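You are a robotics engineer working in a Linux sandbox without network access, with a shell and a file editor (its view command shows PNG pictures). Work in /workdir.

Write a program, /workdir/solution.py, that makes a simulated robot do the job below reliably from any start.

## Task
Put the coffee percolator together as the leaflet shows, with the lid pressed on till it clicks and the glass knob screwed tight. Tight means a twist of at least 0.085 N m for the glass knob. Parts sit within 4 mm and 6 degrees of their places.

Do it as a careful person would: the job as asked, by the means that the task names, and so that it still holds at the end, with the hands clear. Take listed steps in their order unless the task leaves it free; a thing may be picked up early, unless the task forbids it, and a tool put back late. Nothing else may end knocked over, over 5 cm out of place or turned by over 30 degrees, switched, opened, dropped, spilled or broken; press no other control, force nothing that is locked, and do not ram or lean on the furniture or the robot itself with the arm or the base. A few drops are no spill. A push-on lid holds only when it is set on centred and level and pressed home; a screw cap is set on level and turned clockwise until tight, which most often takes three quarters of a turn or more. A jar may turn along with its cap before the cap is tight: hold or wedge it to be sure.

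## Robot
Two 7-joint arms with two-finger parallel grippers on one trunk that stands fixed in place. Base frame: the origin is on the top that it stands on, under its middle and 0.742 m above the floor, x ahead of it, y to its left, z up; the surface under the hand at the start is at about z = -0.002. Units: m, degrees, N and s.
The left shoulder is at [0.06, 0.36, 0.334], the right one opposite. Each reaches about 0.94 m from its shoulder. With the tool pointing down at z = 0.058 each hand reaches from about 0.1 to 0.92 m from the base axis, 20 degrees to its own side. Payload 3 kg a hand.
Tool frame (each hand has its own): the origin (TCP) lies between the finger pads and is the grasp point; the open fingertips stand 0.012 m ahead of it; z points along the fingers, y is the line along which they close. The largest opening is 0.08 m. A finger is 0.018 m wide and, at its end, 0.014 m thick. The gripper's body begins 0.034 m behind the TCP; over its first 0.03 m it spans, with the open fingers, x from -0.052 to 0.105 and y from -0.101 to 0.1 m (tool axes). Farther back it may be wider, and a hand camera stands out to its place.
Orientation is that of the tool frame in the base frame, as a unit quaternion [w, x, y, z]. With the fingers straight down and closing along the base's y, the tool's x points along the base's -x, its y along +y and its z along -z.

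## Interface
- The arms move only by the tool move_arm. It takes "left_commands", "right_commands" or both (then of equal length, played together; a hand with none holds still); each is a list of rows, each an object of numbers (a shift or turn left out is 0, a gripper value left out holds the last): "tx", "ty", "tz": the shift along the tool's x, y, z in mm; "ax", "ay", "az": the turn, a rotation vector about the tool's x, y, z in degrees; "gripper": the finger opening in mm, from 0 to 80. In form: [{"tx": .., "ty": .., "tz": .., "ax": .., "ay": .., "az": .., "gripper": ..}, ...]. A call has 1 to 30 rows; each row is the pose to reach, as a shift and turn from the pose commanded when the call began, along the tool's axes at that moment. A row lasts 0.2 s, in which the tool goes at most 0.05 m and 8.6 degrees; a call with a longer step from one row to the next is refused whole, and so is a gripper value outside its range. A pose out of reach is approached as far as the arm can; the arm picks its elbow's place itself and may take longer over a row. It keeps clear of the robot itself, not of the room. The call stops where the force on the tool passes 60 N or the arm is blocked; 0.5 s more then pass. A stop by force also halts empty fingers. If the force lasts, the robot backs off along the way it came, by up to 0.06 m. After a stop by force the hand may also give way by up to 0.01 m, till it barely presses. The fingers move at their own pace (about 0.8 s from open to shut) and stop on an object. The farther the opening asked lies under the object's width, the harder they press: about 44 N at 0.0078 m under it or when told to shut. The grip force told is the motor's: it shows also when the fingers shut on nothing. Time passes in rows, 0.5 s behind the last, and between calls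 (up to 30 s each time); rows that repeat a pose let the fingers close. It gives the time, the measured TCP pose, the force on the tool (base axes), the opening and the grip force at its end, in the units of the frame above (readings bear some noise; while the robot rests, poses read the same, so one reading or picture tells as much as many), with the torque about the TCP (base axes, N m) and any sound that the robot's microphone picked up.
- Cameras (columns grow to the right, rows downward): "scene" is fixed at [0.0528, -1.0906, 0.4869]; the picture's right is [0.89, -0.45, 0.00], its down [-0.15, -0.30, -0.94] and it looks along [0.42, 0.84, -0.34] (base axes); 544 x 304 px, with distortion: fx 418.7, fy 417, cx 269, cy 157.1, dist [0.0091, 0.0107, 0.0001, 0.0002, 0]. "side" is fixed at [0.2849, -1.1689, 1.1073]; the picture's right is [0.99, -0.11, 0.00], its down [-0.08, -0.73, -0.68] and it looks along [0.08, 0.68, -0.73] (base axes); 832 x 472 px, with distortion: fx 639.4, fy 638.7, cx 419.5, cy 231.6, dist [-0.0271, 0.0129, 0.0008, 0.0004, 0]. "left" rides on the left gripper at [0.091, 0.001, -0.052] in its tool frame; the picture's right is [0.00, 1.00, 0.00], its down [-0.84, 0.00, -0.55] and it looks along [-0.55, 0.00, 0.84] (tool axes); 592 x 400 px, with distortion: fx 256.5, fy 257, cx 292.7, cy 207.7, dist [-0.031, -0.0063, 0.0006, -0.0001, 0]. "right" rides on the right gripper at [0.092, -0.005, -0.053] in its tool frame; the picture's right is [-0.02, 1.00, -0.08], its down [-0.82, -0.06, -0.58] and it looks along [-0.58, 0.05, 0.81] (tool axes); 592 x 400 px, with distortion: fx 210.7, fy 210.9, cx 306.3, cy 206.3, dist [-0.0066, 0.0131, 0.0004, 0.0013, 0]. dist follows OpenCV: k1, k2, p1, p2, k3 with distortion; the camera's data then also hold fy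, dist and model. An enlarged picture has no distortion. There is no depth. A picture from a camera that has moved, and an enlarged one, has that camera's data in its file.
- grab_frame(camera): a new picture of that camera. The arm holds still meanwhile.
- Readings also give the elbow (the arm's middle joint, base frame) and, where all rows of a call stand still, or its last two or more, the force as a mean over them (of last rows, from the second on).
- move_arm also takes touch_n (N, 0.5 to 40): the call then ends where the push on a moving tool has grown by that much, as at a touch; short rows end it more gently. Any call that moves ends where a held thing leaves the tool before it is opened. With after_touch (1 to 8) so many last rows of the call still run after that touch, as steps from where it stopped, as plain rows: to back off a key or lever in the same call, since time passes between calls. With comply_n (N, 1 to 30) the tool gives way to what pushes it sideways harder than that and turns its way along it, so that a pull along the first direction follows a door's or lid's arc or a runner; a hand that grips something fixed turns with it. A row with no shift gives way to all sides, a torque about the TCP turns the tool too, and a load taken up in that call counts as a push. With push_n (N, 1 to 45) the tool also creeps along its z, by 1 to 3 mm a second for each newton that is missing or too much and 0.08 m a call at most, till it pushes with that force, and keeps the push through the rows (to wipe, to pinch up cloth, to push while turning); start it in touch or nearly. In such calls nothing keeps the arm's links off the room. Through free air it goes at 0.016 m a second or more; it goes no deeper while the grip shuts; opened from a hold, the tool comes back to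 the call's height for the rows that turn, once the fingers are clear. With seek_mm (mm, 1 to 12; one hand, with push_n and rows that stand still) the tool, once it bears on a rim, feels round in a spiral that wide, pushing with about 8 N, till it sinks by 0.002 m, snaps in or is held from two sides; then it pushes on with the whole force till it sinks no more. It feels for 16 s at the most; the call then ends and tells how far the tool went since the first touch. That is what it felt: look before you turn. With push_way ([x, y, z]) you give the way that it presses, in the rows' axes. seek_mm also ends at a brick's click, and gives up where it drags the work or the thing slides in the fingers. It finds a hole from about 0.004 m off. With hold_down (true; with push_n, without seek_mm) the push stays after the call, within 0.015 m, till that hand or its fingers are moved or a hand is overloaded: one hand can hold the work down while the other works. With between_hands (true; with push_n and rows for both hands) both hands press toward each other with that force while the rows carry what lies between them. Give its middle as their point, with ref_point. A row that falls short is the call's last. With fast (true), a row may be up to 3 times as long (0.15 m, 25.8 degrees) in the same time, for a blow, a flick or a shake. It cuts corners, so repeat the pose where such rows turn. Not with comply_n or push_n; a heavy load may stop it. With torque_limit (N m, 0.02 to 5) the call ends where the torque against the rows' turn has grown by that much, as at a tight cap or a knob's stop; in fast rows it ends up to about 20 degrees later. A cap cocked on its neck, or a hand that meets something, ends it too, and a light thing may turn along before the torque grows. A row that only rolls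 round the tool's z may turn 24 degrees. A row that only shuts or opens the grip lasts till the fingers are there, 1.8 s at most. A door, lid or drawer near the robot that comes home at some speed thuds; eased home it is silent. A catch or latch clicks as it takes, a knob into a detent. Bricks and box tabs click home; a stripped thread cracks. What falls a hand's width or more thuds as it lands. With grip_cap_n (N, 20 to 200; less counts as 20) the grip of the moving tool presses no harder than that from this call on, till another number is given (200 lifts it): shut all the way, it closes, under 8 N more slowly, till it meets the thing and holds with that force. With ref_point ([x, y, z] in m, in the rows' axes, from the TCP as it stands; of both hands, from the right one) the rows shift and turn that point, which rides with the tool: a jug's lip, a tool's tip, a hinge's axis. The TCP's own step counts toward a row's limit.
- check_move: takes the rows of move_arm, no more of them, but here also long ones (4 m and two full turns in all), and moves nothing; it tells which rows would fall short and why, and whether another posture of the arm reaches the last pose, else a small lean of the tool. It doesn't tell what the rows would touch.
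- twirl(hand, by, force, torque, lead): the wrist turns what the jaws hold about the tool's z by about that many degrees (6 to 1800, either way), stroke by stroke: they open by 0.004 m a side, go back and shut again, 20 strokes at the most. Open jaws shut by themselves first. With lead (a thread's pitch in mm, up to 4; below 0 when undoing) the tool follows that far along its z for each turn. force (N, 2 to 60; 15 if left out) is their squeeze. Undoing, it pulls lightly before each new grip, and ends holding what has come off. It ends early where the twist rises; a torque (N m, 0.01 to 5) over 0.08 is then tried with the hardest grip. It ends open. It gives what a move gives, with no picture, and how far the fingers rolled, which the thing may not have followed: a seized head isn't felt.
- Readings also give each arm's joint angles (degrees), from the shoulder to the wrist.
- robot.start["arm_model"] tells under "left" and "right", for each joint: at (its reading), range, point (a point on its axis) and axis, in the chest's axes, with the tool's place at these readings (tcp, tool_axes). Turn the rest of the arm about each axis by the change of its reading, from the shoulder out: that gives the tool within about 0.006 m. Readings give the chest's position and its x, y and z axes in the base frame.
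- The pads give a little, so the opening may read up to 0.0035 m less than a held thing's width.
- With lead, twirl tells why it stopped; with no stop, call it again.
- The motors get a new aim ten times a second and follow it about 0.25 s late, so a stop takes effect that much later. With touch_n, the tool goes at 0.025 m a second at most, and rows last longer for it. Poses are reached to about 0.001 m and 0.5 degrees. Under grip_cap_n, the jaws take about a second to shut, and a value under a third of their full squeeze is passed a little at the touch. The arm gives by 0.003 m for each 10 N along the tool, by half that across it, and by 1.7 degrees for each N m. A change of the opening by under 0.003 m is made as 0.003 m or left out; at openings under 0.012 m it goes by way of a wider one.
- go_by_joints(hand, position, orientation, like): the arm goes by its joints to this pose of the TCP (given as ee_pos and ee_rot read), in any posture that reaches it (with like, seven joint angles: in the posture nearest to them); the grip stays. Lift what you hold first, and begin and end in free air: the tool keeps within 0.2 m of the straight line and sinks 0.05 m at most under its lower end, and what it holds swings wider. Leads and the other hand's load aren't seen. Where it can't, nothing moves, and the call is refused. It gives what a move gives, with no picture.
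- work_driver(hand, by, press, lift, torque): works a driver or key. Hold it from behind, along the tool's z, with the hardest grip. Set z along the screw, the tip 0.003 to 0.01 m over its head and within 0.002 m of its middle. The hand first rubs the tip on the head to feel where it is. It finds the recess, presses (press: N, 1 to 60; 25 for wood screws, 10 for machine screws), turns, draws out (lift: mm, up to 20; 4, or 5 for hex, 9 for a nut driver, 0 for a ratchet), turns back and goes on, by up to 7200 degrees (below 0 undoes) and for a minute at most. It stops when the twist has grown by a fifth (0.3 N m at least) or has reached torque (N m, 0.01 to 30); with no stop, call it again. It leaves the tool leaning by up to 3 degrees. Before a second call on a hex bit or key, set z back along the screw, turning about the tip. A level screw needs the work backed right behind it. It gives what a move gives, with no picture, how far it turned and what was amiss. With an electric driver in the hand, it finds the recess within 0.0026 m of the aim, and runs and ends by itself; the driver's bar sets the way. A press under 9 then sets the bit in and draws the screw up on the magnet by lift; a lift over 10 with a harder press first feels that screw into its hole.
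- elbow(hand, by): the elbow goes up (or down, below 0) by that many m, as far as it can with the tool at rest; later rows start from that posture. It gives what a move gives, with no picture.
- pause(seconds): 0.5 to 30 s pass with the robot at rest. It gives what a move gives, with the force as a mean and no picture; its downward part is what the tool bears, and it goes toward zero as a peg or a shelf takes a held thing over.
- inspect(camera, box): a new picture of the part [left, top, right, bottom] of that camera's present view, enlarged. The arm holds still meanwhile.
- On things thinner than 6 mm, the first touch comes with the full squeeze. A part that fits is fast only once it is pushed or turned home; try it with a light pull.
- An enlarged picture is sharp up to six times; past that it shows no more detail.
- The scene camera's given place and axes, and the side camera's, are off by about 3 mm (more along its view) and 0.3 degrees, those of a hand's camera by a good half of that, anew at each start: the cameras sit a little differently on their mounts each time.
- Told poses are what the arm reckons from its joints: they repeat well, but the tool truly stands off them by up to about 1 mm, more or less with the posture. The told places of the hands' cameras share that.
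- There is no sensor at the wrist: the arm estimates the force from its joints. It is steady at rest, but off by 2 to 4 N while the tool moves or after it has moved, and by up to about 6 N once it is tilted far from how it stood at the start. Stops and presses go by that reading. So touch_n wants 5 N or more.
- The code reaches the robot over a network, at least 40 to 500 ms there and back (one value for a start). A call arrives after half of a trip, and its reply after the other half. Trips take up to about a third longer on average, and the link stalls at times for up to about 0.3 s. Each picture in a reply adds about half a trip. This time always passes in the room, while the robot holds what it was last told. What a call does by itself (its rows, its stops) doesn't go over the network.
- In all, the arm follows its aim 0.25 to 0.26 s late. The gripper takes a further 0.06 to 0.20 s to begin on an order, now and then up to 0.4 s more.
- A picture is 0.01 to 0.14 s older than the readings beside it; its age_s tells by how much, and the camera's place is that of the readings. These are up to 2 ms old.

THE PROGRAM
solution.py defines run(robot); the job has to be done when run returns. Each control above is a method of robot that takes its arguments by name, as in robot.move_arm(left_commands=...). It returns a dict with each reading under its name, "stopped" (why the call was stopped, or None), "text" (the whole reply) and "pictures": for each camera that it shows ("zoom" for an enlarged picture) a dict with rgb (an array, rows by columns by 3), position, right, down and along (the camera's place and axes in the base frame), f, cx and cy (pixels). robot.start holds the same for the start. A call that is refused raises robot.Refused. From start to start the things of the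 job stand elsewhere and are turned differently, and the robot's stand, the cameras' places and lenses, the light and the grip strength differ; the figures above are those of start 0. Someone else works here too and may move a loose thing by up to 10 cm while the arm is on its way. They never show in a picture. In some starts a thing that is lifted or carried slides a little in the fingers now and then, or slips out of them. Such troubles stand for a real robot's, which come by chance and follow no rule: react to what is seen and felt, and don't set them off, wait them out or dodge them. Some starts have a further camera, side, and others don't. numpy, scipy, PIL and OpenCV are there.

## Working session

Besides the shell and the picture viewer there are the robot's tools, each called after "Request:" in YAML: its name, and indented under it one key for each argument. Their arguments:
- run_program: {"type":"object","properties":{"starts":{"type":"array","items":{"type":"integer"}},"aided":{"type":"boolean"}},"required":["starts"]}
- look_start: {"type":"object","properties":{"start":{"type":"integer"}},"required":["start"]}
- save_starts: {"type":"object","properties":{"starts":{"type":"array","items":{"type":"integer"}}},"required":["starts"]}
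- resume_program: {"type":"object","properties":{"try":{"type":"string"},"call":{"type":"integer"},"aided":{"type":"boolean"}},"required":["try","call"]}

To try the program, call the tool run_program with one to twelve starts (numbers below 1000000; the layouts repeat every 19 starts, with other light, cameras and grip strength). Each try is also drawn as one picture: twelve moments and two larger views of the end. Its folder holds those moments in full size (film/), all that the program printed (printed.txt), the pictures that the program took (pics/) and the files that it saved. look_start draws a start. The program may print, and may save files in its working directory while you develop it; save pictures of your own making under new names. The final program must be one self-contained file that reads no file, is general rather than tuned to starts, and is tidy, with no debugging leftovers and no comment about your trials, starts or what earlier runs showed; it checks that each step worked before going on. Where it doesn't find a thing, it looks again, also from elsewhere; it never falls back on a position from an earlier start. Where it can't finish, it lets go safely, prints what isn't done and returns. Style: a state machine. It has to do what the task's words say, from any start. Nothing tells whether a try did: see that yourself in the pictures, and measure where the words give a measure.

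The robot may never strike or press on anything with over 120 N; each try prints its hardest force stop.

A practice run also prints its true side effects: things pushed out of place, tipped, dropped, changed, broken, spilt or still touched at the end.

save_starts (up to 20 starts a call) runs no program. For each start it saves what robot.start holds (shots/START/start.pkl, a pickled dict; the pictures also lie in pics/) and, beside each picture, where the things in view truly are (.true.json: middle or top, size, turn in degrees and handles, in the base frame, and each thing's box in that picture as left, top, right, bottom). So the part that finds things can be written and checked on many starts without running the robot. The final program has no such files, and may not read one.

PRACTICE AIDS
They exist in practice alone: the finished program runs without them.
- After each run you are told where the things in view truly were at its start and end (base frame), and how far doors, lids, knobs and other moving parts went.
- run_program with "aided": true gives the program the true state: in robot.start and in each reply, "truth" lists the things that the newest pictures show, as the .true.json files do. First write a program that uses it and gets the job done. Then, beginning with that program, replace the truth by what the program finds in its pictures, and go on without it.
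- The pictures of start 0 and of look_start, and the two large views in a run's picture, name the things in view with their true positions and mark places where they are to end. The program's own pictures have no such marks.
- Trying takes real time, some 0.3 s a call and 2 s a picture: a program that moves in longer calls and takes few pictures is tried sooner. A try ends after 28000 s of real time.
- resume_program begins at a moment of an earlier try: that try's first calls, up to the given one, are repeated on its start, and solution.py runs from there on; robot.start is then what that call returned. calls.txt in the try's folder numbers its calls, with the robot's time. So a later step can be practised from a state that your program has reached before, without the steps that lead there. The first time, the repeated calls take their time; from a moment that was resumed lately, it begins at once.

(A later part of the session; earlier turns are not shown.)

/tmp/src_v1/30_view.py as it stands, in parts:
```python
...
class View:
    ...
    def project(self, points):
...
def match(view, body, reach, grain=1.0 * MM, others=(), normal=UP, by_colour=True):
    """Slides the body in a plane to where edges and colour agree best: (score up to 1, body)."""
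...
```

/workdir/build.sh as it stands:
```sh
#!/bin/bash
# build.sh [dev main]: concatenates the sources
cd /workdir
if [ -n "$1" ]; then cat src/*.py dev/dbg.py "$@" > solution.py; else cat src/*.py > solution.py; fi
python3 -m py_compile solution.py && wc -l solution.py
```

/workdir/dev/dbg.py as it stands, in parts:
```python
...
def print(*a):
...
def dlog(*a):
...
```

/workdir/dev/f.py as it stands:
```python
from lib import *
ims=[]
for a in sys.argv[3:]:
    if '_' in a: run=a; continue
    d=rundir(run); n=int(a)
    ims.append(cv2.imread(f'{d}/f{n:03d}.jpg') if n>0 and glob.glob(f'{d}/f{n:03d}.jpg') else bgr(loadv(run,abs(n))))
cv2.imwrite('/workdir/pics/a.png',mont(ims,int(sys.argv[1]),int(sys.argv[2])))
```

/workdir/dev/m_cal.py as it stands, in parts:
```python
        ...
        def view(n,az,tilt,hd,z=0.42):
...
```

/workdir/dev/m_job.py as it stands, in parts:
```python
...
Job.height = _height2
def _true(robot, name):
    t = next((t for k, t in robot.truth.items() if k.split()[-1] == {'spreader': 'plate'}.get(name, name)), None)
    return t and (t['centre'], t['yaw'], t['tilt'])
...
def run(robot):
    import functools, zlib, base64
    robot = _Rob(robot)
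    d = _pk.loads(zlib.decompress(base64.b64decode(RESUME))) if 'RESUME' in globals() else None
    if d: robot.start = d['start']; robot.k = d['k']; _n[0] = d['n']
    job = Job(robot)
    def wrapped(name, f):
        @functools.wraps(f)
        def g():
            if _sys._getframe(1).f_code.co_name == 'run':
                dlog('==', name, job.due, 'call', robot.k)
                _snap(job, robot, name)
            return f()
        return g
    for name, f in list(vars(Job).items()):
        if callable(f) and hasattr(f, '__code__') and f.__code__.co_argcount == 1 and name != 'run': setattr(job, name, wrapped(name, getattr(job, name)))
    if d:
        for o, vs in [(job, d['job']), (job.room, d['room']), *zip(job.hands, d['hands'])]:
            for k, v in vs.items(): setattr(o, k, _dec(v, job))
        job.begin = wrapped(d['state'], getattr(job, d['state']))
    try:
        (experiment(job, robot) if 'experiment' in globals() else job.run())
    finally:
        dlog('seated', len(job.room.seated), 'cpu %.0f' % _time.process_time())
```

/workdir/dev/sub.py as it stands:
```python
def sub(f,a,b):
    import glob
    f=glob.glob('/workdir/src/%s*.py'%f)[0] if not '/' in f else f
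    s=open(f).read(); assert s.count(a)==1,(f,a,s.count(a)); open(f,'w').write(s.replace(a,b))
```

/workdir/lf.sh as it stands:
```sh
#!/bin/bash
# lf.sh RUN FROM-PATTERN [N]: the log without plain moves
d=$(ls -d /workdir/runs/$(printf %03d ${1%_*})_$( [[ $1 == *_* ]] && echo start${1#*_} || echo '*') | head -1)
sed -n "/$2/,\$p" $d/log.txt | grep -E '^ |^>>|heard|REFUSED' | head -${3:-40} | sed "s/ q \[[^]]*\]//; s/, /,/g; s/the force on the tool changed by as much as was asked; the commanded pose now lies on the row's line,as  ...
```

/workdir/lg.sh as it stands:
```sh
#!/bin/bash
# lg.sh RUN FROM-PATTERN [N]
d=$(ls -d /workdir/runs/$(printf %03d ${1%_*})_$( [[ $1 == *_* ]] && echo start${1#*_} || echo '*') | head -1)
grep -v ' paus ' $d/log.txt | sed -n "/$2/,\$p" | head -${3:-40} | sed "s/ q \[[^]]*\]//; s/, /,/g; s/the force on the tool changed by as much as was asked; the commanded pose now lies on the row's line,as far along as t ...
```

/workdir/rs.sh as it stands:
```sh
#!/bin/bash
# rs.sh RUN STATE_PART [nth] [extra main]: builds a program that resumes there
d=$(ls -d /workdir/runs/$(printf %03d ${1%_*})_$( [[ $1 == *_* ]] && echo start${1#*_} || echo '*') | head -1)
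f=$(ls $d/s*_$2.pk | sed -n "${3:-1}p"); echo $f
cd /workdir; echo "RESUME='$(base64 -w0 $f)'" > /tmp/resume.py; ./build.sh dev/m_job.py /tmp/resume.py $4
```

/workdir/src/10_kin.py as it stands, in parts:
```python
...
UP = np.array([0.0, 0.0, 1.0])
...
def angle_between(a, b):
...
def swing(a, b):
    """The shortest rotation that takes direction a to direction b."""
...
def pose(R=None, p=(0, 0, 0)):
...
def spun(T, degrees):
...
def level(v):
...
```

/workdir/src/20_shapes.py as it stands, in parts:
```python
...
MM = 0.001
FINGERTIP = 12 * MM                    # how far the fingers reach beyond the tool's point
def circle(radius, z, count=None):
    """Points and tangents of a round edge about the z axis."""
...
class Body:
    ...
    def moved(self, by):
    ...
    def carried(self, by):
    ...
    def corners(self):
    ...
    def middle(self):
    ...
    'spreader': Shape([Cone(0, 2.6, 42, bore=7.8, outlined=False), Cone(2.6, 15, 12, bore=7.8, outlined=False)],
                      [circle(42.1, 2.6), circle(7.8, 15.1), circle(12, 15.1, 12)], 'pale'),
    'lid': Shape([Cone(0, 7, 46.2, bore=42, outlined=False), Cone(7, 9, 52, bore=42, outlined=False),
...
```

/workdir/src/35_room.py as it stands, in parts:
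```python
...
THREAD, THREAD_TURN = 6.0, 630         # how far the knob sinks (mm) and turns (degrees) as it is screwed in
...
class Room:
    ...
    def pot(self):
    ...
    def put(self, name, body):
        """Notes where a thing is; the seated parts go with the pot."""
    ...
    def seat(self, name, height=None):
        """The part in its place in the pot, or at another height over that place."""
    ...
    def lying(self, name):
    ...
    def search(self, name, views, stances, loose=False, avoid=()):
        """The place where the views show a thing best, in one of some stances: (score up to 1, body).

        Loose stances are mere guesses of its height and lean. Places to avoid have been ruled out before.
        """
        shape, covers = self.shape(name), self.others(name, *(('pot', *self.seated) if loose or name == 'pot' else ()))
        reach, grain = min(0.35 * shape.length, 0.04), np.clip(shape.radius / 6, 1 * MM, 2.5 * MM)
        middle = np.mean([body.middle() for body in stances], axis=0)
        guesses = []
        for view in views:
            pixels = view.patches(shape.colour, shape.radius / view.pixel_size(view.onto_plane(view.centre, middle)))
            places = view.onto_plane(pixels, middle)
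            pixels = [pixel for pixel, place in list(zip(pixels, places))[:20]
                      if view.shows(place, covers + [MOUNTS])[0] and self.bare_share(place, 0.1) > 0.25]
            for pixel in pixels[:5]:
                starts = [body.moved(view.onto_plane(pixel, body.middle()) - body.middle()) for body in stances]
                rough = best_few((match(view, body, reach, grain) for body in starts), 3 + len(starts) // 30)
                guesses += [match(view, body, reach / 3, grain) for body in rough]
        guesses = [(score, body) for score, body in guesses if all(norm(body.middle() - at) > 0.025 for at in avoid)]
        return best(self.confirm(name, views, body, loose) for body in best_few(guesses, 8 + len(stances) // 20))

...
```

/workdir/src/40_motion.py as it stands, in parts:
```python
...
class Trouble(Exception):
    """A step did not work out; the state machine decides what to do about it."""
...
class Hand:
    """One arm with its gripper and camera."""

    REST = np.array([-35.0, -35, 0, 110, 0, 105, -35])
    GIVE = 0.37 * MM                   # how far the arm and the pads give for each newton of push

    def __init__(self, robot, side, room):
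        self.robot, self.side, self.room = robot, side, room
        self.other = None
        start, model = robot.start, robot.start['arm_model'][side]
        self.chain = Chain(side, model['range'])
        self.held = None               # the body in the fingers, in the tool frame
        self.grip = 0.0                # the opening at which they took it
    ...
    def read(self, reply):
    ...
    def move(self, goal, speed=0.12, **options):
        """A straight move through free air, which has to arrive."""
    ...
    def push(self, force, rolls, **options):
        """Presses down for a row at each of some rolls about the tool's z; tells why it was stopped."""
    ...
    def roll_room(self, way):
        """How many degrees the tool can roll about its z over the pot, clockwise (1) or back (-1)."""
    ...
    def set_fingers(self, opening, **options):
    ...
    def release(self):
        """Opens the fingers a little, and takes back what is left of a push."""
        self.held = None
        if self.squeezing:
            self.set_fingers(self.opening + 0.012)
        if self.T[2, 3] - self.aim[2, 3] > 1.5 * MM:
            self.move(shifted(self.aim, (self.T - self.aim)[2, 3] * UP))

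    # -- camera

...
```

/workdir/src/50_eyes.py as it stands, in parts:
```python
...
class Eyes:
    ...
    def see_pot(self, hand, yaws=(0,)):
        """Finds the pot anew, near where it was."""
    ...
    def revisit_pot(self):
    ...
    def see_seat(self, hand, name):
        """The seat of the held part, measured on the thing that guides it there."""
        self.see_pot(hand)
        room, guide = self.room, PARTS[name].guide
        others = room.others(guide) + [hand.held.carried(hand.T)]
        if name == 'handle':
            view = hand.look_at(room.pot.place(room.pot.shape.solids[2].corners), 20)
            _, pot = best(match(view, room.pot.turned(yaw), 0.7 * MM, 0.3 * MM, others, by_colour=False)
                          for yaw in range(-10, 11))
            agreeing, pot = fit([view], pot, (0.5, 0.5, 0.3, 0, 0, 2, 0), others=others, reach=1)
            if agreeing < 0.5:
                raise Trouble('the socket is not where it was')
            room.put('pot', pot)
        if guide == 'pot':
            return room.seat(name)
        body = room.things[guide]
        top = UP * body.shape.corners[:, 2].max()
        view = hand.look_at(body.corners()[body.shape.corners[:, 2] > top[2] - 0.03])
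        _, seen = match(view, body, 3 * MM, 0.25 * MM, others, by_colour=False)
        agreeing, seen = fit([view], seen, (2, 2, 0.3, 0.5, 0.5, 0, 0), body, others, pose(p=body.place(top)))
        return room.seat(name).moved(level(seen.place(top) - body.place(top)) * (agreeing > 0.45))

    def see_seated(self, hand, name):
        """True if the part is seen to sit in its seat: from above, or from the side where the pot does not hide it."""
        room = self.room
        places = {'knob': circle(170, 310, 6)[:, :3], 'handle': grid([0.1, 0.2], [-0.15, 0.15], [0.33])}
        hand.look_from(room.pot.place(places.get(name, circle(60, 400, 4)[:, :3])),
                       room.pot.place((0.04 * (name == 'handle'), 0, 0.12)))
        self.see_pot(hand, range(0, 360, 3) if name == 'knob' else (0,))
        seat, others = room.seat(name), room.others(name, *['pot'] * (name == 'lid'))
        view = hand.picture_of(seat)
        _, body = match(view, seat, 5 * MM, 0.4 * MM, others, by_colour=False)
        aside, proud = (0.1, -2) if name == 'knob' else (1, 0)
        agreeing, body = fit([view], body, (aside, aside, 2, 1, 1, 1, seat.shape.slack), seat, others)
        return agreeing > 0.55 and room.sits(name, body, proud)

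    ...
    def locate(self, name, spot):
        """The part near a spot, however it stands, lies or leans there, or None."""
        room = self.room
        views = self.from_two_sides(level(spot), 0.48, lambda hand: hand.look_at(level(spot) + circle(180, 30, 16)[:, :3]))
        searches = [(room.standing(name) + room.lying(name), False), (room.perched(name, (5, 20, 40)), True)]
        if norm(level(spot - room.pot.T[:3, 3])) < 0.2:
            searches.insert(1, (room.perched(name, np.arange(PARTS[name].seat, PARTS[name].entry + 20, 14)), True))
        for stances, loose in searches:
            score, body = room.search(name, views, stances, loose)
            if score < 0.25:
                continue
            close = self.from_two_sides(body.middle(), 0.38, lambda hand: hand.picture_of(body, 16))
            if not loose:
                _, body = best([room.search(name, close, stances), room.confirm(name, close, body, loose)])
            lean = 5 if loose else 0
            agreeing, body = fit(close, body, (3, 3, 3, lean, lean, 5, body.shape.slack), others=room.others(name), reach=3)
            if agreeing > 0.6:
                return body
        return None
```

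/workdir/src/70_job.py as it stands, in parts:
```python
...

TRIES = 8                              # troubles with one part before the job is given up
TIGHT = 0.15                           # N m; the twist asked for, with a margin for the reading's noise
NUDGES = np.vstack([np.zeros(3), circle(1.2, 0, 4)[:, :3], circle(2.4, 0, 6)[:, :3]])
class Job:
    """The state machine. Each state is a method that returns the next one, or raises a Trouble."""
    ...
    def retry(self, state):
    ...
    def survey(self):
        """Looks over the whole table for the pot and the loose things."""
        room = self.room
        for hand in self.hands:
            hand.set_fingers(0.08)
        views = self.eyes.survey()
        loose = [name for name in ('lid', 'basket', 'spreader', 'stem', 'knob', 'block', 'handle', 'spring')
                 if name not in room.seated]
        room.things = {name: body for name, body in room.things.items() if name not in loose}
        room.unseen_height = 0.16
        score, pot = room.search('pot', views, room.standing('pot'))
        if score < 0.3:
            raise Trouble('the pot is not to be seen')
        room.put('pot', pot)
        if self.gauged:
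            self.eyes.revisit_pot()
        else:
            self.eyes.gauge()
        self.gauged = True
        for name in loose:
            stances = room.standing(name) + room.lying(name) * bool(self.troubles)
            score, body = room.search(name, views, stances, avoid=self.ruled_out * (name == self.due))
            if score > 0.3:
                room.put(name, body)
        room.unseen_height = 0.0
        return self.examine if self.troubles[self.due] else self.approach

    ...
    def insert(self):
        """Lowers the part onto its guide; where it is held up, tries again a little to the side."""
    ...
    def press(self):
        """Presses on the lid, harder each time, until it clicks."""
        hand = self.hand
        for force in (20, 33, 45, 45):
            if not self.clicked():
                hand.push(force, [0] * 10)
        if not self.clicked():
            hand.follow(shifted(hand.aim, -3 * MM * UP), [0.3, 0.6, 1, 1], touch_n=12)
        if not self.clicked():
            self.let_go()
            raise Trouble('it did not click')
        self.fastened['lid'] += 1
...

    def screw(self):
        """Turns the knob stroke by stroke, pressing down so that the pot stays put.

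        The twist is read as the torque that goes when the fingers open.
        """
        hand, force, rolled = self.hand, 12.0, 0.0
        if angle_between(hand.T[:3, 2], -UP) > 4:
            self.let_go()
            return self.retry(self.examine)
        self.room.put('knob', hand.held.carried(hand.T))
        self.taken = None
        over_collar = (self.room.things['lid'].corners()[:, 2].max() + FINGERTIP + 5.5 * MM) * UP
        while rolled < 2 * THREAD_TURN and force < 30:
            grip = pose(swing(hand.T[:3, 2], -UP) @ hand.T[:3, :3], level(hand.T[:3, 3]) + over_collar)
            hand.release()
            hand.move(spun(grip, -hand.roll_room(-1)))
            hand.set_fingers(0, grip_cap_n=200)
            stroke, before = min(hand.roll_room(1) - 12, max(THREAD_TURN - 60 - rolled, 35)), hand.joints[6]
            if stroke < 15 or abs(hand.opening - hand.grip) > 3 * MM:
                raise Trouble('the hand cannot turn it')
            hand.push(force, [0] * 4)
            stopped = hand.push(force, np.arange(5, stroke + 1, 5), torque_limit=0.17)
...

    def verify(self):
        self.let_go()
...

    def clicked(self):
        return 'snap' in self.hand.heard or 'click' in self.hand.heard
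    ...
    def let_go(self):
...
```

```bash
cd /workdir && W=220 ./lg.sh 25_5 "screw knob" 75 | sed "s/'push_way': \[[^]]*\]//; s/ move l t//"
```

```text
== screw knob call 214
215 279.9 [0.3661,-0.035,0.1715] F [-0.1,0.4,1.1] Mz 0.27 op 0.0455 0.1 
216 284.3 [0.3663,-0.0349,0.168] F [-1.5,0.4,0.1] Mz 0.17 op 0.0455 0.2 
217 286.0 [0.3663,-0.0349,0.168] F [-1.5,0.3,0.0] Mz 0.15 op 0.0334 42.2 {'grip_cap_n': 200} 
218 287.4 [0.3672,-0.0361,0.1679] F [-3.1,1.5,12.3] Mz 0.2 op 0.0334 41.7 {'push_n': 12.0,} 
219 290.9 [0.3674,-0.0363,0.1675] F [-1.1,0.9,1.5] Mz 0.3 op 0.0334 41.7 {'push_n': 12.0,,'torque_limit': 0.17} ['stopped in row 12 (l
220 292.9 [0.3675,-0.0369,0.1677] F [0.1,3.2,12.5] Mz 0.24 op 0.0334 42.0 {'push_n': 12.0,} 
221 294.6 [0.3673,-0.0369,0.1677] F [-0.4,0.8,1.2] Mz 0.29 op 0.0416 0.0 
>> screw True 60 -0.05 12.0 167.7
222 295.4 [0.3674,-0.0367,0.1664] F [-0.5,0.2,1.4] Mz 0.33 op 0.0416 0.1 
223 298.0 [0.3673,-0.0367,0.1667] F [-1.4,0.4,-0.4] Mz 0.1 op 0.0416 0.0 
224 298.9 [0.3674,-0.0366,0.1669] F [-1.4,0.4,-0.5] Mz 0.15 op 0.0328 41.5 {'grip_cap_n': 200} 
225 300.3 [0.3681,-0.0377,0.1669] F [-2.2,3.3,12.9] Mz 0.15 op 0.0328 41.3 {'push_n': 12.7,} 
226 304.2 [0.368,-0.0379,0.1664] F [-0.8,2.2,-0.1] Mz 0.28 op 0.0328 41.8 {'push_n': 12.7,,'torque_limit': 0.17} ['stopped in row 13 (left hand): t
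227 306.2 [0.3687,-0.0389,0.1662] F [-3.0,1.7,13.1] Mz 0.21 op 0.0328 42.4 {'push_n': 12.7,} 
228 307.6 [0.3687,-0.0388,0.1661] F [-1.1,1.3,0.2] Mz 0.23 op 0.0407 0.0 
>> screw True 129 -0.02 12.7 166.1
229 308.4 [0.3686,-0.0378,0.1648] F [-1.1,1.1,0.3] Mz 0.35 op 0.0407 0.1 
230 310.8 [0.3687,-0.0389,0.1666] F [-0.8,0.3,-0.5] Mz 0.36 op 0.0407 0.0 
231 311.9 [0.3686,-0.039,0.1666] F [-0.7,0.5,-0.3] Mz 0.37 op 0.0332 42.2 {'grip_cap_n': 200} 
232 313.3 [0.3692,-0.04,0.1665] F [-2.1,0.9,12.1] Mz 0.23 op 0.0332 42.4 {'push_n': 13.399999999999999,} 
233 320.2 [0.3695,-0.0399,0.1657] F [-0.2,1.6,0.7] Mz 0.15 op 0.0332 42.0 {'push_n': 13.399999999999999,,'torque_limit': 0.17} ['stopp
234 322.2 [0.3705,-0.0414,0.1654] F [-1.9,2.1,13.1] Mz 0.14 op 0.0332 42.1 {'push_n': 13.399999999999999,} 
235 323.6 [0.3704,-0.0415,0.1653] F [-0.5,1.0,-0.2] Mz 0.12 op 0.0414 0.0 
>> screw True 271 0.02 13.399999999999999 165.3
236 324.3 [0.3701,-0.0401,0.164] F [-0.1,0.2,-0.4] Mz 0.31 op 0.0414 0.2 
237 328.7 [0.3699,-0.0416,0.1676] F [0.2,0.6,-0.9] Mz 0.17 op 0.0414 0.1 
238 330.1 [0.3701,-0.0413,0.1675] F [0.0,0.6,-0.6] Mz 0.16 op 0.0328 42.5 {'grip_cap_n': 200} 
239 331.5 [0.3711,-0.0427,0.1673] F [-2.4,1.9,12.8] Mz 0.28 op 0.0328 41.9 {'push_n': 14.099999999999998,} 
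240 338.0 [0.3716,-0.043,0.1663] F [-0.9,1.9,0.4] Mz 0.26 op 0.0328 42.5 {'push_n': 14.099999999999998,,'torque_limit': 0.17} ['stopped in row 26 (l
241 339.9 [0.3725,-0.0443,0.1664] F [-4.3,1.5,12.8] Mz 0.31 op 0.0328 42.2 {'push_n': 14.099999999999998,} 
242 341.8 [0.3726,-0.0443,0.1663] F [-2.5,1.5,-1.2] Mz 0.32 op 0.0407 0.0 
>> screw True 402 -0.01 14.099999999999998 166.3
243 342.6 [0.3715,-0.0437,0.165] F [-1.7,1.1,-0.8] Mz 0.27 op 0.0407 0.0 
244 346.6 [0.3722,-0.0446,0.1664] F [-0.4,0.8,-0.9] Mz 0.25 op 0.0407 0.1 
245 347.5 [0.3725,-0.044,0.1662] F [-0.8,0.1,-0.9] Mz 0.27 op 0.0334 42.4 {'grip_cap_n': 200} 
246 348.9 [0.3737,-0.0452,0.1663] F [-2.9,3.9,14.5] Mz 0.19 op 0.0334 41.4 {'push_n': 14.799999999999997,} 
247 353.6 [0.3737,-0.0451,0.1656] F [-1.7,2.7,1.4] Mz 0.17 op 0.0334 41.9 {'push_n': 14.799999999999997,,'torque_limit': 0.17} ['stoppe
248 355.6 [0.3746,-0.0469,0.1655] F [-2.6,1.6,15.9] Mz 0.26 op 0.0334 41.4 {'push_n': 14.799999999999997,} 
249 357.0 [0.3744,-0.0469,0.1654] F [-0.8,0.2,0.1] Mz 0.39 op 0.0414 0.1 
>> screw True 479 -0.13 14.799999999999997 165.4
250 357.8 [0.3742,-0.0453,0.1645] F [0.2,0.3,0.4] Mz 0.43 op 0.0414 0.0 
251 360.5 [0.3745,-0.0475,0.1676] F [0.7,0.8,0.2] Mz 0.29 op 0.0414 0.0 
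252 361.7 [0.3744,-0.0475,0.1672] F [0.5,0.9,0.4] Mz 0.35 op 0.0326 42.3 {'grip_cap_n': 200} 
253 363.1 [0.3752,-0.0487,0.167] F [-2.1,2.4,15.8] Mz 0.29 op 0.0326 41.3 {'push_n': 15.499999999999996,} 
254 368.1 [0.3761,-0.0481,0.1662] F [-1.2,2.5,15.8] Mz 0.24 op 0.0326 42.1 {'push_n': 15.499999999999996,,'torque_limit': 0.17} 
255 370.0 [0.3762,-0.048,0.1662] F [-1.0,0.2,-0.2] Mz 0.28 op 0.0405 0.0 
>> screw False 567 -0.04 15.499999999999996 166.2
256 370.8 [0.3749,-0.0475,0.1645] F [-1.1,-0.6,0.1] Mz 0.19 op 0.0405 0.1 
257 373.8 [0.376,-0.0477,0.1682] F [-0.5,0.5,0.8] Mz 0.27 op 0.0405 0.1 
258 374.9 [0.3759,-0.0478,0.1683] F [-0.2,0.5,1.3] Mz 0.31 op 0.0323 42.1 {'grip_cap_n': 200} 
259 376.3 [0.3764,-0.049,0.1683] F [-2.1,3.7,16.2] Mz 0.3 op 0.0323 42.0 {'push_n': 16.199999999999996,} 
260 378.3 [0.3766,-0.0493,0.168] F [-2.8,3.5,17.1] Mz 0.35 op 0.0323 42.3 {'push_n': 16.199999999999996,,'torque_limit': 0.17} 
261 379.7 [0.3765,-0.0493,0.1679] F [0.1,2.1,0.3] Mz 0.38 op 0.0403 0.0 
>> screw False 601 -0.03 16.199999999999996 167.9
262 380.4 [0.3763,-0.048,0.1661] F [-0.1,0.9,1.0] Mz 0.3 op 0.0403 0.0 
263 382.0 [0.3763,-0.0492,0.1686] F [-1.4,1.4,-0.3] Mz 0.19 op 0.0403 0.0 
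264 383.0 [0.3761,-0.0494,0.1686] F [-1.5,1.3,-0.6] Mz 0.17 op 0.0326 41.8 {'grip_cap_n': 200} 
265 384.4 [0.3771,-0.0508,0.1685] F [-3.5,3.7,17.1] Mz 0.17 op 0.0326 42.2 {'push_n': 16.899999999999995,} 
266 386.7 [0.3773,-0.0503,0.1683] F [-1.7,1.1,0.2] Mz 0.3 op 0.0326 42.1 {'push_n': 16.899999999999995,,'torque_limit': 0.17} ['stopped in row 7 (le
267 388.6 [0.3783,-0.0517,0.1683] F [-0.8,0.5,17.1] Mz 0.22 op 0.0326 42.2 {'push_n': 16.899999999999995,} 
268 390.5 [0.3781,-0.0517,0.1683] F [-1.3,0.6,0.1] Mz 0.14 op 0.0405 0.0 
>> screw True 637 0.08 16.899999999999995 168.3
269 391.3 [0.3767,-0.0503,0.1668] F [-0.7,0.0,-0.1] Mz 0.3 op 0.0405 0.0 
270 393.1 [0.3785,-0.0521,0.1685] F [-1.0,0.4,-2.4] Mz 0.36 op 0.0405 0.0 
271 394.1 [0.3786,-0.052,0.1684] F [-0.6,0.3,-2.3] Mz 0.34 op 0.033 41.8 {'grip_cap_n': 200} 
272 395.4 [0.3797,-0.0536,0.1683] F [-2.6,2.8,21.2] Mz 0.18 op 0.033 41.7 {'push_n': 19.899999999999995,} 
273 397.2 [0.3796,-0.054,0.1682] F [-0.1,2.0,1.5] Mz 0.28 op 0.033 42.0 {'push_n': 19.899999999999995,,'torque_limit': 0.17} ['stopped in row 5 (lef
274 399.2 [0.3811,-0.056,0.1681] F [0.6,0.0,18.4] Mz 0.45 op 0.033 41.9 {'push_n': 19.899999999999995,} 
275 400.6 [0.3812,-0.056,0.168] F [0.0,1.1,-0.6] Mz 0.3 op 0.0409 0.1 
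>> screw True 662 0.15 19.899999999999995 168.0
seated 5 cpu 1
```

```bash
cd /workdir && python3 - <<'EOF'
import sys; sys.path.insert(0,'dev')
from sub import sub
s=open('src/70_job.py').read()
a=s.index("    def screw(self)"); b=s.index("    def verify(self)")
s=s[:a]+'''    def screw(self):
        """Turns the knob stroke by stroke until the last three twists show it to be tight."""
        if angle_between(self.hand.T[:3, 2], -UP) > 4:
            self.let_go()
            return self.retry(self.examine)
        self.room.put('knob', self.hand.held.carried(self.hand.T))
        self.taken = None
        force, turned, twists = 12.0, 0.0, [0.0]
        while sum(twists[-3:]) < 3 * TIGHT:
            if turned > 2 * THREAD_TURN or force > 32:
                raise Trouble('it does not get tight')
            firm = twists[-1] > TIGHT / 2
            force += 2.5 if firm else 0.6
            rolled, twist = self.stroke(10 if firm else max(THREAD_TURN - 50 - turned, 30), force)
            turned += rolled
            twists.append(twist)
            print('screw', round(turned), round(twist, 2), round(force, 1), round(self.hand.T[2, 3] / MM, 1))
        self.fastened['knob'] += 1
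        return self.verify

'''+s[b:]
a=s.index("    def clicked(self)")
s=s[:a]+'''    def stroke(self, angle, force):
        """Grips the knob anew, clear of the lid's collar, and turns it while pressing the pot onto the table.

        Gives how far the hand rolled and the twist, which is the torque that goes when the fingers open.
        """
        hand = self.hand
        over_collar = (self.room.things['lid'].corners()[:, 2].max() + FINGERTIP + 5.5 * MM) * UP
        grip = pose(swing(hand.T[:3, 2], -UP) @ hand.T[:3, :3], level(hand.T[:3, 3]) + over_collar)
        hand.release()
        hand.move(spun(grip, -min(hand.roll_room(-1), max(angle + 20 - hand.roll_room(1), 0))))
        hand.set_fingers(0, grip_cap_n=200)
        angle, before = min(angle, hand.roll_room(1) - 10), hand.joints[6]
        if angle < 10 or abs(hand.opening - hand.grip) > 3 * MM:
            raise Trouble('the hand cannot turn it')
        hand.push(force, [0] * 4)
        if angle < 15 or hand.push(force, np.arange(5, angle + 1, 5), torque_limit=0.18):
            hand.push(force, [0, 0, 0, 2, 4, 6, 8])
        rolled, torque = abs(hand.joints[6] - before), hand.torque[2]
        hand.set_fingers(hand.opening + 8 * MM)
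        return rolled, torque - hand.torque[2]

'''+s[a:]
open('src/70_job.py','w').write(s)
sub('70',"TIGHT = 0.15 ","TIGHT = 0.14 ")
sub('40',"GIVE = 0.37","GIVE = 0.43")
sub('40',"""(self.T - self.aim)[2, 3] * UP))
""","""(self.T - self.aim)[2, 3] * UP))
            self.aim = self.T
""")
sub('dev/m_job.py',"        job.begin = wrapped","        job.fastened = Counter(job.fastened)\n        job.begin = wrapped")
EOF
./rs.sh 24_5 screw_knob
```

```text
/workdir/runs/024_start5/s214_screw_knob.pk
2015 solution.py
```

Request:
resume_program:
  try: "024_start5"
  call: 214
  aided: true

```text
start 5: the program ran to its end; ended at 916 s after 390 calls; force stops 0; side effects: none; picture: runs/026_start5/film.png
truly, at the start (base frame, m): percolator pot middle [0.361, -0.023, 0.059], turned -75.0 degrees; pump stem middle [0.438, 0.156, 0.062], turned 177.0 degrees; brass spring middle [0.22, -0.096, -0.001], turned -19.0 degrees; coffee basket middle [0.447, -0.212, 0.016], turned 36.0 degrees; spreader plate middle [0.475, 0.248, -0.002], turned 85.0 degrees; pot handle middle [0.221, -0.204, 0.04], turned 71.0 degrees; pot lid middle [0.234, 0.201, 0.007], turned 95.0 degrees; glass knob middle [0.472, 0.039, 0.007], turned 93.0 degrees; leaflet middle [0.696, -0.31, 0.117], turned -85.0 degrees; handle block middle [0.423, -0.471, 0.007], turned 135.0 degrees
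truly, at the end (base frame, m): percolator pot middle [0.408, -0.064, 0.059], turned -156.0 degrees; spreader plate middle [0.395, -0.069, 0.123], turned -29.0 degrees; pot handle middle [0.322, -0.102, 0.067], turned -156.0 degrees; pot lid middle [0.393, -0.071, 0.136], turned -24.0 degrees; glass knob middle [0.393, -0.071, 0.161], turned 71.0 degrees
screw 56 -0.04 12.6 167.7
screw 197 -0.02 13.2 166.6
screw 257 0.02 13.8 167.1
screw 395 0.04 14.4 167.5
screw 531 -0.01 15.0 166.8
screw 542 -0.03 15.6 167.6
screw 575 -0.01 16.2 167.5
screw 604 0.02 16.8 167.6
screw 625 0.13 17.4 166.9
screw 632 -0.13 19.9 167.5
screw 655 0.25 20.5 167.7
screw 661 0.24 23.0 167.3
screw 668 0.28 25.5 167.7
knob: the pot is not where it was
the pot is not where it was
knob: it is not to be seen there
knob: it is not to be seen there
knob: it is not to be seen there
screw 11 0.05 12.6 167.6
screw 35 0.09 13.2 167.8
screw 42 0.12 15.7 167.0
screw 49 0.18 18.2 167.6
screw 56 0.28 20.7 168.3
handle: the socket is not where it was
The percolator is put together.
```

```bash
cd /workdir && ./lf.sh 26_5 "verify knob" 70 | grep -v screw
```

```text
 see_pot closed v65 ag 0.15 at [366.5 -28. -10.7] d [-0.1 -0.3 0.] yaw 10.0 s 0.978
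>> knob: the pot is not where it was
 see_pot closed v66 ag 0.13 at [381.3 -32.5 -10.8] d [-0.7 -0.7 -0.1] yaw 68.3 s 0.978
>> the pot is not where it was
 search pot v67..82 8 score 0.69 (([384.,-62., 60.]),'tilt 0 yaw -91') cpu 3
 see_pot closed v83 ag 1.00 at [384.9 -62.1 -10.8] d [-0. -0.3 -2.1] yaw -98.4 s 0.978
 search knob v67..82 37 score 0.23 (([562.,613., 7.]),'tilt 90 yaw -43') cpu 4
 search block v67..82 12 score 0.81 (([422.,-470., 7.]),'tilt 0 yaw 135') cpu 2
 search handle v67..82 168 score 0.70 (([225.,-190., 40.]),'tilt 0 yaw 71') cpu 30
 see_pot closed v84 ag 0.99 at [384.8 -62.1 -11.2] d [-0.1 -0. -0.4] yaw -98.3 s 0.978
 search knob v85..86 37 score 0.00 (([597.,-131., 7.]),'tilt 90 yaw 100') cpu 0
 search knob v85..86 56 score 0.19 (([354.,-71.,146.]),'tilt 49 yaw -176') cpu 1
 search knob v85..86 84 score 0.02 (([354.,-13., 43.]),'tilt 20 yaw -77') cpu 3
 locate knob None true ([0.385,-0.062,0.161],129.0,0)
>> knob: it is not to be seen there
 search pot v87..102 8 score 0.69 (([384.,-62., 60.]),'tilt 0 yaw -91') cpu 2
 see_pot closed v103 ag 1.00 at [384.9 -61.9 -10.7] d [0.3 -0.2 -2.2] yaw -98.4 s 0.978
 search knob v87..102 37 score 0.24 (([501.,583., 7.]),'tilt 90 yaw 128') cpu 5
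 search block v87..102 12 score 0.78 (([422.,-470., 6.]),'tilt 0 yaw 135') cpu 2
 search handle v87..102 168 score 0.72 (([224.,-189., 38.]),'tilt 0 yaw 71') cpu 33
 see_pot closed v104 ag 1.00 at [384.7 -62.1 -11.2] d [0.2 -0. -0.5] yaw -98.4 s 0.978
 search knob v105..106 37 score 0.00 (([614.,-294., 7.]),'tilt 90 yaw 110') cpu 0
 search knob v105..106 56 score 0.18 (([355.,-71.,155.]),'tilt 20 yaw -105') cpu 1
 search knob v105..106 84 score 0.28 (([418.,-80., 39.]),'tilt 39 yaw -97') cpu 3
 locate knob v108 ag 0.28 at [417.4 -70.6 28.1] d [-0.6 -0.2 0.3] tilt 0.9 yaw -104.7 s 0.978
 locate knob None true ([0.385,-0.062,0.161],129.0,0)
>> knob: it is not to be seen there
 search pot v109..124 8 score 0.69 (([384.,-62., 59.]),'tilt 0 yaw -91') cpu 3
 see_pot closed v125 ag 1.00 at [384.9 -61.9 -11.1] d [0.5 -0.1 -1.6] yaw -98.4 s 0.978
 search knob v109..124 37 score 0.45 (([594.,612., 7.]),'tilt 90 yaw 138') cpu 3
 search block v109..124 12 score 0.73 (([422.,-471., 6.]),'tilt 0 yaw 135') cpu 1
 search handle v109..124 168 score 0.69 (([225.,-190., 39.]),'tilt 0 yaw 71') cpu 30
 see_pot closed v126 ag 1.00 at [385. -61.9 -11.4] d [0. 0. -0.3] yaw -98.4 s 0.978
 search knob v127..128 37 score 0.14 (([590.,593., 7.]),'tilt 90 yaw 72') cpu 2
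 search knob v127..128 84 score 0.18 (([589.,596., 44.]),'tilt 58 yaw -148') cpu 2
 locate knob None true ([0.385,-0.062,0.161],129.0,0)
>> knob: it is not to be seen there
 search pot v129..144 8 score 0.67 (([384.,-62., 60.]),'tilt 0 yaw -91') cpu 2
 see_pot closed v145 ag 1.00 at [384.8 -61.7 -10.7] d [-0.1 0.1 -1.9] yaw -98.4 s 0.978
 search knob v129..144 37 score 0.24 (([554.,614., 6.]),'tilt 90 yaw -46') cpu 4
 search block v129..144 12 score 0.80 (([422.,-470., 6.]),'tilt 0 yaw 135') cpu 2
 search handle v129..144 168 score 0.69 (([225.,-189., 39.]),'tilt 0 yaw 71') cpu 32
 see_pot closed v146 ag 0.99 at [384.8 -61.9 -11.3] d [0.1 -0.2 -0.6] yaw -98.4 s 0.978
 search knob v147..148 37 score 0.00 (([596.,-131., 7.]),'tilt 90 yaw 100') cpu 0
 search knob v147..148 56 score 0.49 (([385.,-62.,159.]),'tilt 3 yaw -95') cpu 1
 locate knob v150 ag 0.93 at [385. -61.6 144.8] d [0.4 -0.3 0.8] tilt 2.6 yaw -95.5 s 0.975
 locate knob (([385.,-62.,159.]),1) true ([0.385,-0.062,0.161],129.0,0)
 take knob v151 ag 0.91 at [385.1 -61.2 144.6] d [0.2 -0.2 -0.1] yaw -95.5 s 0.973
 take knob v152 ag 0.95 at [385.1 -60.8 145.3] d [-0. 0.4 0.7] yaw -95.8 s 0.970
 see_pot closed v153 ag 0.97 at [393.1 -71.2 -11.1] d [-0. 0.3 0.2] yaw 12.6 s 0.978
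 see_seated knob v154 ag 0.98 at [393.1 -71.2 144.] d [-0. 0. 0.7] tilt 1.0 yaw 12.6 s 0.982
 seated knob True true ([0.393,-0.071,0.161],71.0,0)
 take handle v155 ag 0.90 at [225.9 -188.6 -10.3] d [-0.3 -0.1 -0.2] yaw 70.7 s 0.977
 take handle v156 ag 0.88 at [225.6 -188.6 -10.2] d [-0.3 -0.1 0.1] yaw 70.7 s 0.974
 see_held handle v157 ag 0.90 at [494.8 -11.7 112.7] d [-0.1 -0.2 0.6] tilt 0.2 yaw 12.5 s 0.977
 see_pot closed v158 ag 0.67 at [391.3 -70.8 -11.4] d [-0.9 0. -0.3] yaw 11.7 s 0.978
 see_seat closed v159 ag 0.43 at [391.2 -70.6 -11.4] d [-0.1 0. -0.] yaw 21.5 s 0.978
>> handle: the socket is not where it was
 see_held handle v160 ag 0.83 at [450.3 100.5 59.6] d [0. 0.1 -0.1] tilt 0.1 yaw 29.9 s 0.977
 see_pot closed v161 ag 1.00 at [392.1 -70.9 -11.4] d [0.2 0.1 -0.] yaw -156.0 s 0.978
 search handle v162..163 168 score 0.63 (([449.,101., 40.]),'tilt 0 yaw 30') cpu 5
 search handle v164..165 168 score 0.69 (([449.,100., 40.]),'tilt 0 yaw 29') cpu 4
 locate handle v165 ag 0.78 at [449.5 100.4 -9.8] d [0. -0. 0.] yaw 29.4 s 0.978
 locate handle (([449.,100., 40.]),0) true ([0.437,0.092,0.04],30.0,0)
 take handle v166 ag 0.84 at [450. 99.8 -9.8] d [-0. 0.7 -0.] yaw 29.8 s 0.977
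```

```bash
cd /workdir/dev && python3 f.py 3 270 26_5 -85 -86 -147 153 154 159
```

```text
(no output)
```

View /workdir/pics/a.png

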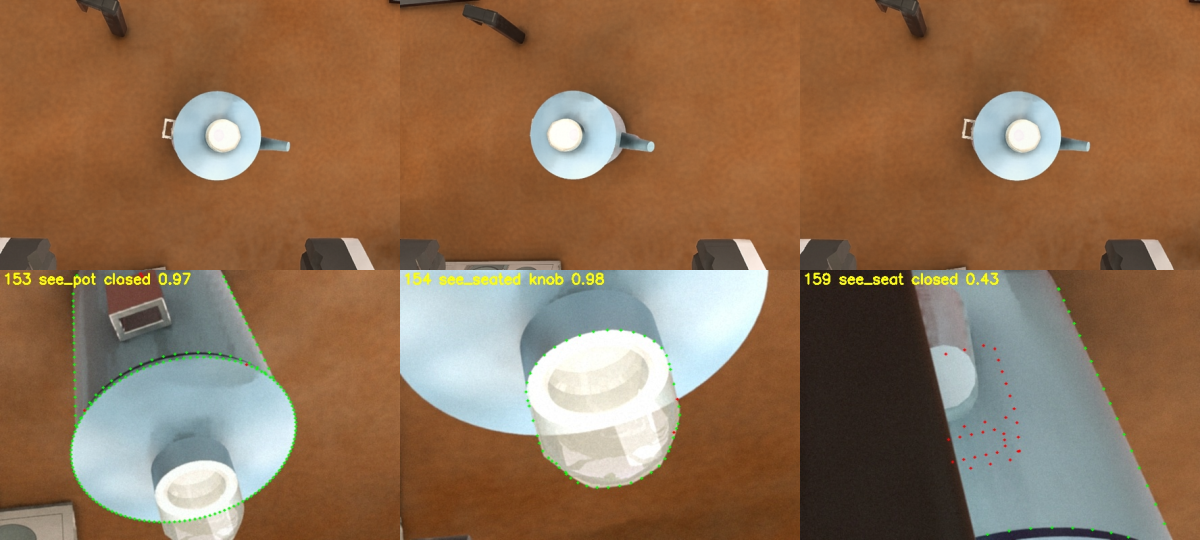

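```bash
cd /workdir && python3 - <<'EOF'
import sys; sys.path.insert(0,'dev')
from sub import sub
sub('70',"""        self.room.put('knob', self.hand.held.carried(self.hand.T))
        self.taken = None
        force, turned""","""        self.track_pot()
        self.taken = None
        force, turned""")
sub('70',"force += 2.5 if firm else 0.6","force = max(force + 3 * firm, 12 + turned / 100)")
sub('70',"""        rolled, torque = abs(""","""        self.track_pot()
        rolled, torque = abs(""")
sub('70',"""    def clicked(self)""","""    def track_pot(self):
        \"\"\"The pot creeps along with the hand that presses on it.\"\"\"
        room = self.room
        room.put('pot', room.pot.moved(level((self.hand.T - room.pot.T)[:3, 3])))
        room.put(self.due, room.seat(self.due))

    def clicked(self)""")
sub('70',"""        if not self.clicked():
            self.let_go()""","""        self.track_pot()
        if not self.clicked():
            self.let_go()""")
sub('70',"room.lying(name) * bool(self.troubles)","room.lying(name) * bool(self.troubles[name])")
sub('70',"""        hand.set_fingers(0.08)
        return self.examine
""","""        hand.set_fingers(0.08)
        return self.examine if self.troubles[self.due] % 3 else self.survey
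""")
sub('70',"TRIES = 8 ","TRIES = 12")
sub('50',"""        room = self.room
        places = {""","""        room = self.room
        if name == 'knob':
            self.revisit_pot()
        places = {""")
sub('50',"self.see_pot(hand, range(0, 360, 3) if name == 'knob' else (0,))","self.see_pot(hand)")
sub('50',"return agreeing > 0.55 and room.sits","return agreeing > 0.68 and room.sits")
sub('50',"""            if agreeing > 0.6:
                return body""","""            if agreeing > (0.7 if loose else 0.6):
                return body""")
sub('20',"circle(12, 15.1, 12)","circle(12, 15.1)")
sub('35',"""            for pixel in pixels[:5]:""","""            for pixel in pixels[:5] + [view.project(level(self.pot.T[:3, 3]) + middle[2] * UP)] * loose:""")
sub('dev/m_job.py',"        job.fastened = Counter(job.fastened)\n","")
EOF
cat > sm.sh <<'EOF'
#!/bin/bash
# sm.sh RUN: per start, lowest agreements and the troubles
for d in /workdir/runs/$(printf %03d $1)_*; do echo "## ${d##*/} $(tail -1 $d/log.txt)"; python3 - $d/log.txt <<'PY'
import sys,re
L=open(sys.argv[1]).read().split('\n')
best={}
for l in L:
    m=re.match(r'\s+fit (\w+) (\w+) (v\d+) ag ([\d.]+)',l)
    if m: best[m[1],m[2],m[3]]=float(m[4])
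print(' low:','; '.join('%s %s %s %.2f'%(*k,v) for k,v in best.items() if v<0.78)[:420])
print(' h:',' '.join(l.split()[1][:3]+l.split()[2] for l in L if l.startswith('   height'))[:300])
print(' tw:',' '.join('%s:%s'%tuple(l.split()[1:3]) for l in L if l.startswith('   screw'))[-200:])
PY
done
EOF
chmod +x sm.sh
python3 - <<'EOF'
import sys; sys.path.insert(0,'/workdir/dev')
from sub import sub
sub('70',"""            print('screw', round(turned), round(twist, 2), round(force, 1), round(self.hand.T[2, 3] / MM, 1))
""","")
sub('/workdir/dev/m_job.py',"def _true(robot","""_stroke = Job.stroke; _turned = [0]
def _stroke2(self, angle, force):
    r, t = _stroke(self, angle, force); _turned[0] += r; dlog('   screw', round(_turned[0]), round(t, 2), round(force, 1), round(self.hand.T[2, 3] / MM, 1)); return r, t
Job.stroke = _stroke2
def _true(robot""")
EOF
./build.sh dev/m_job.py
```

```text
2026 solution.py
```

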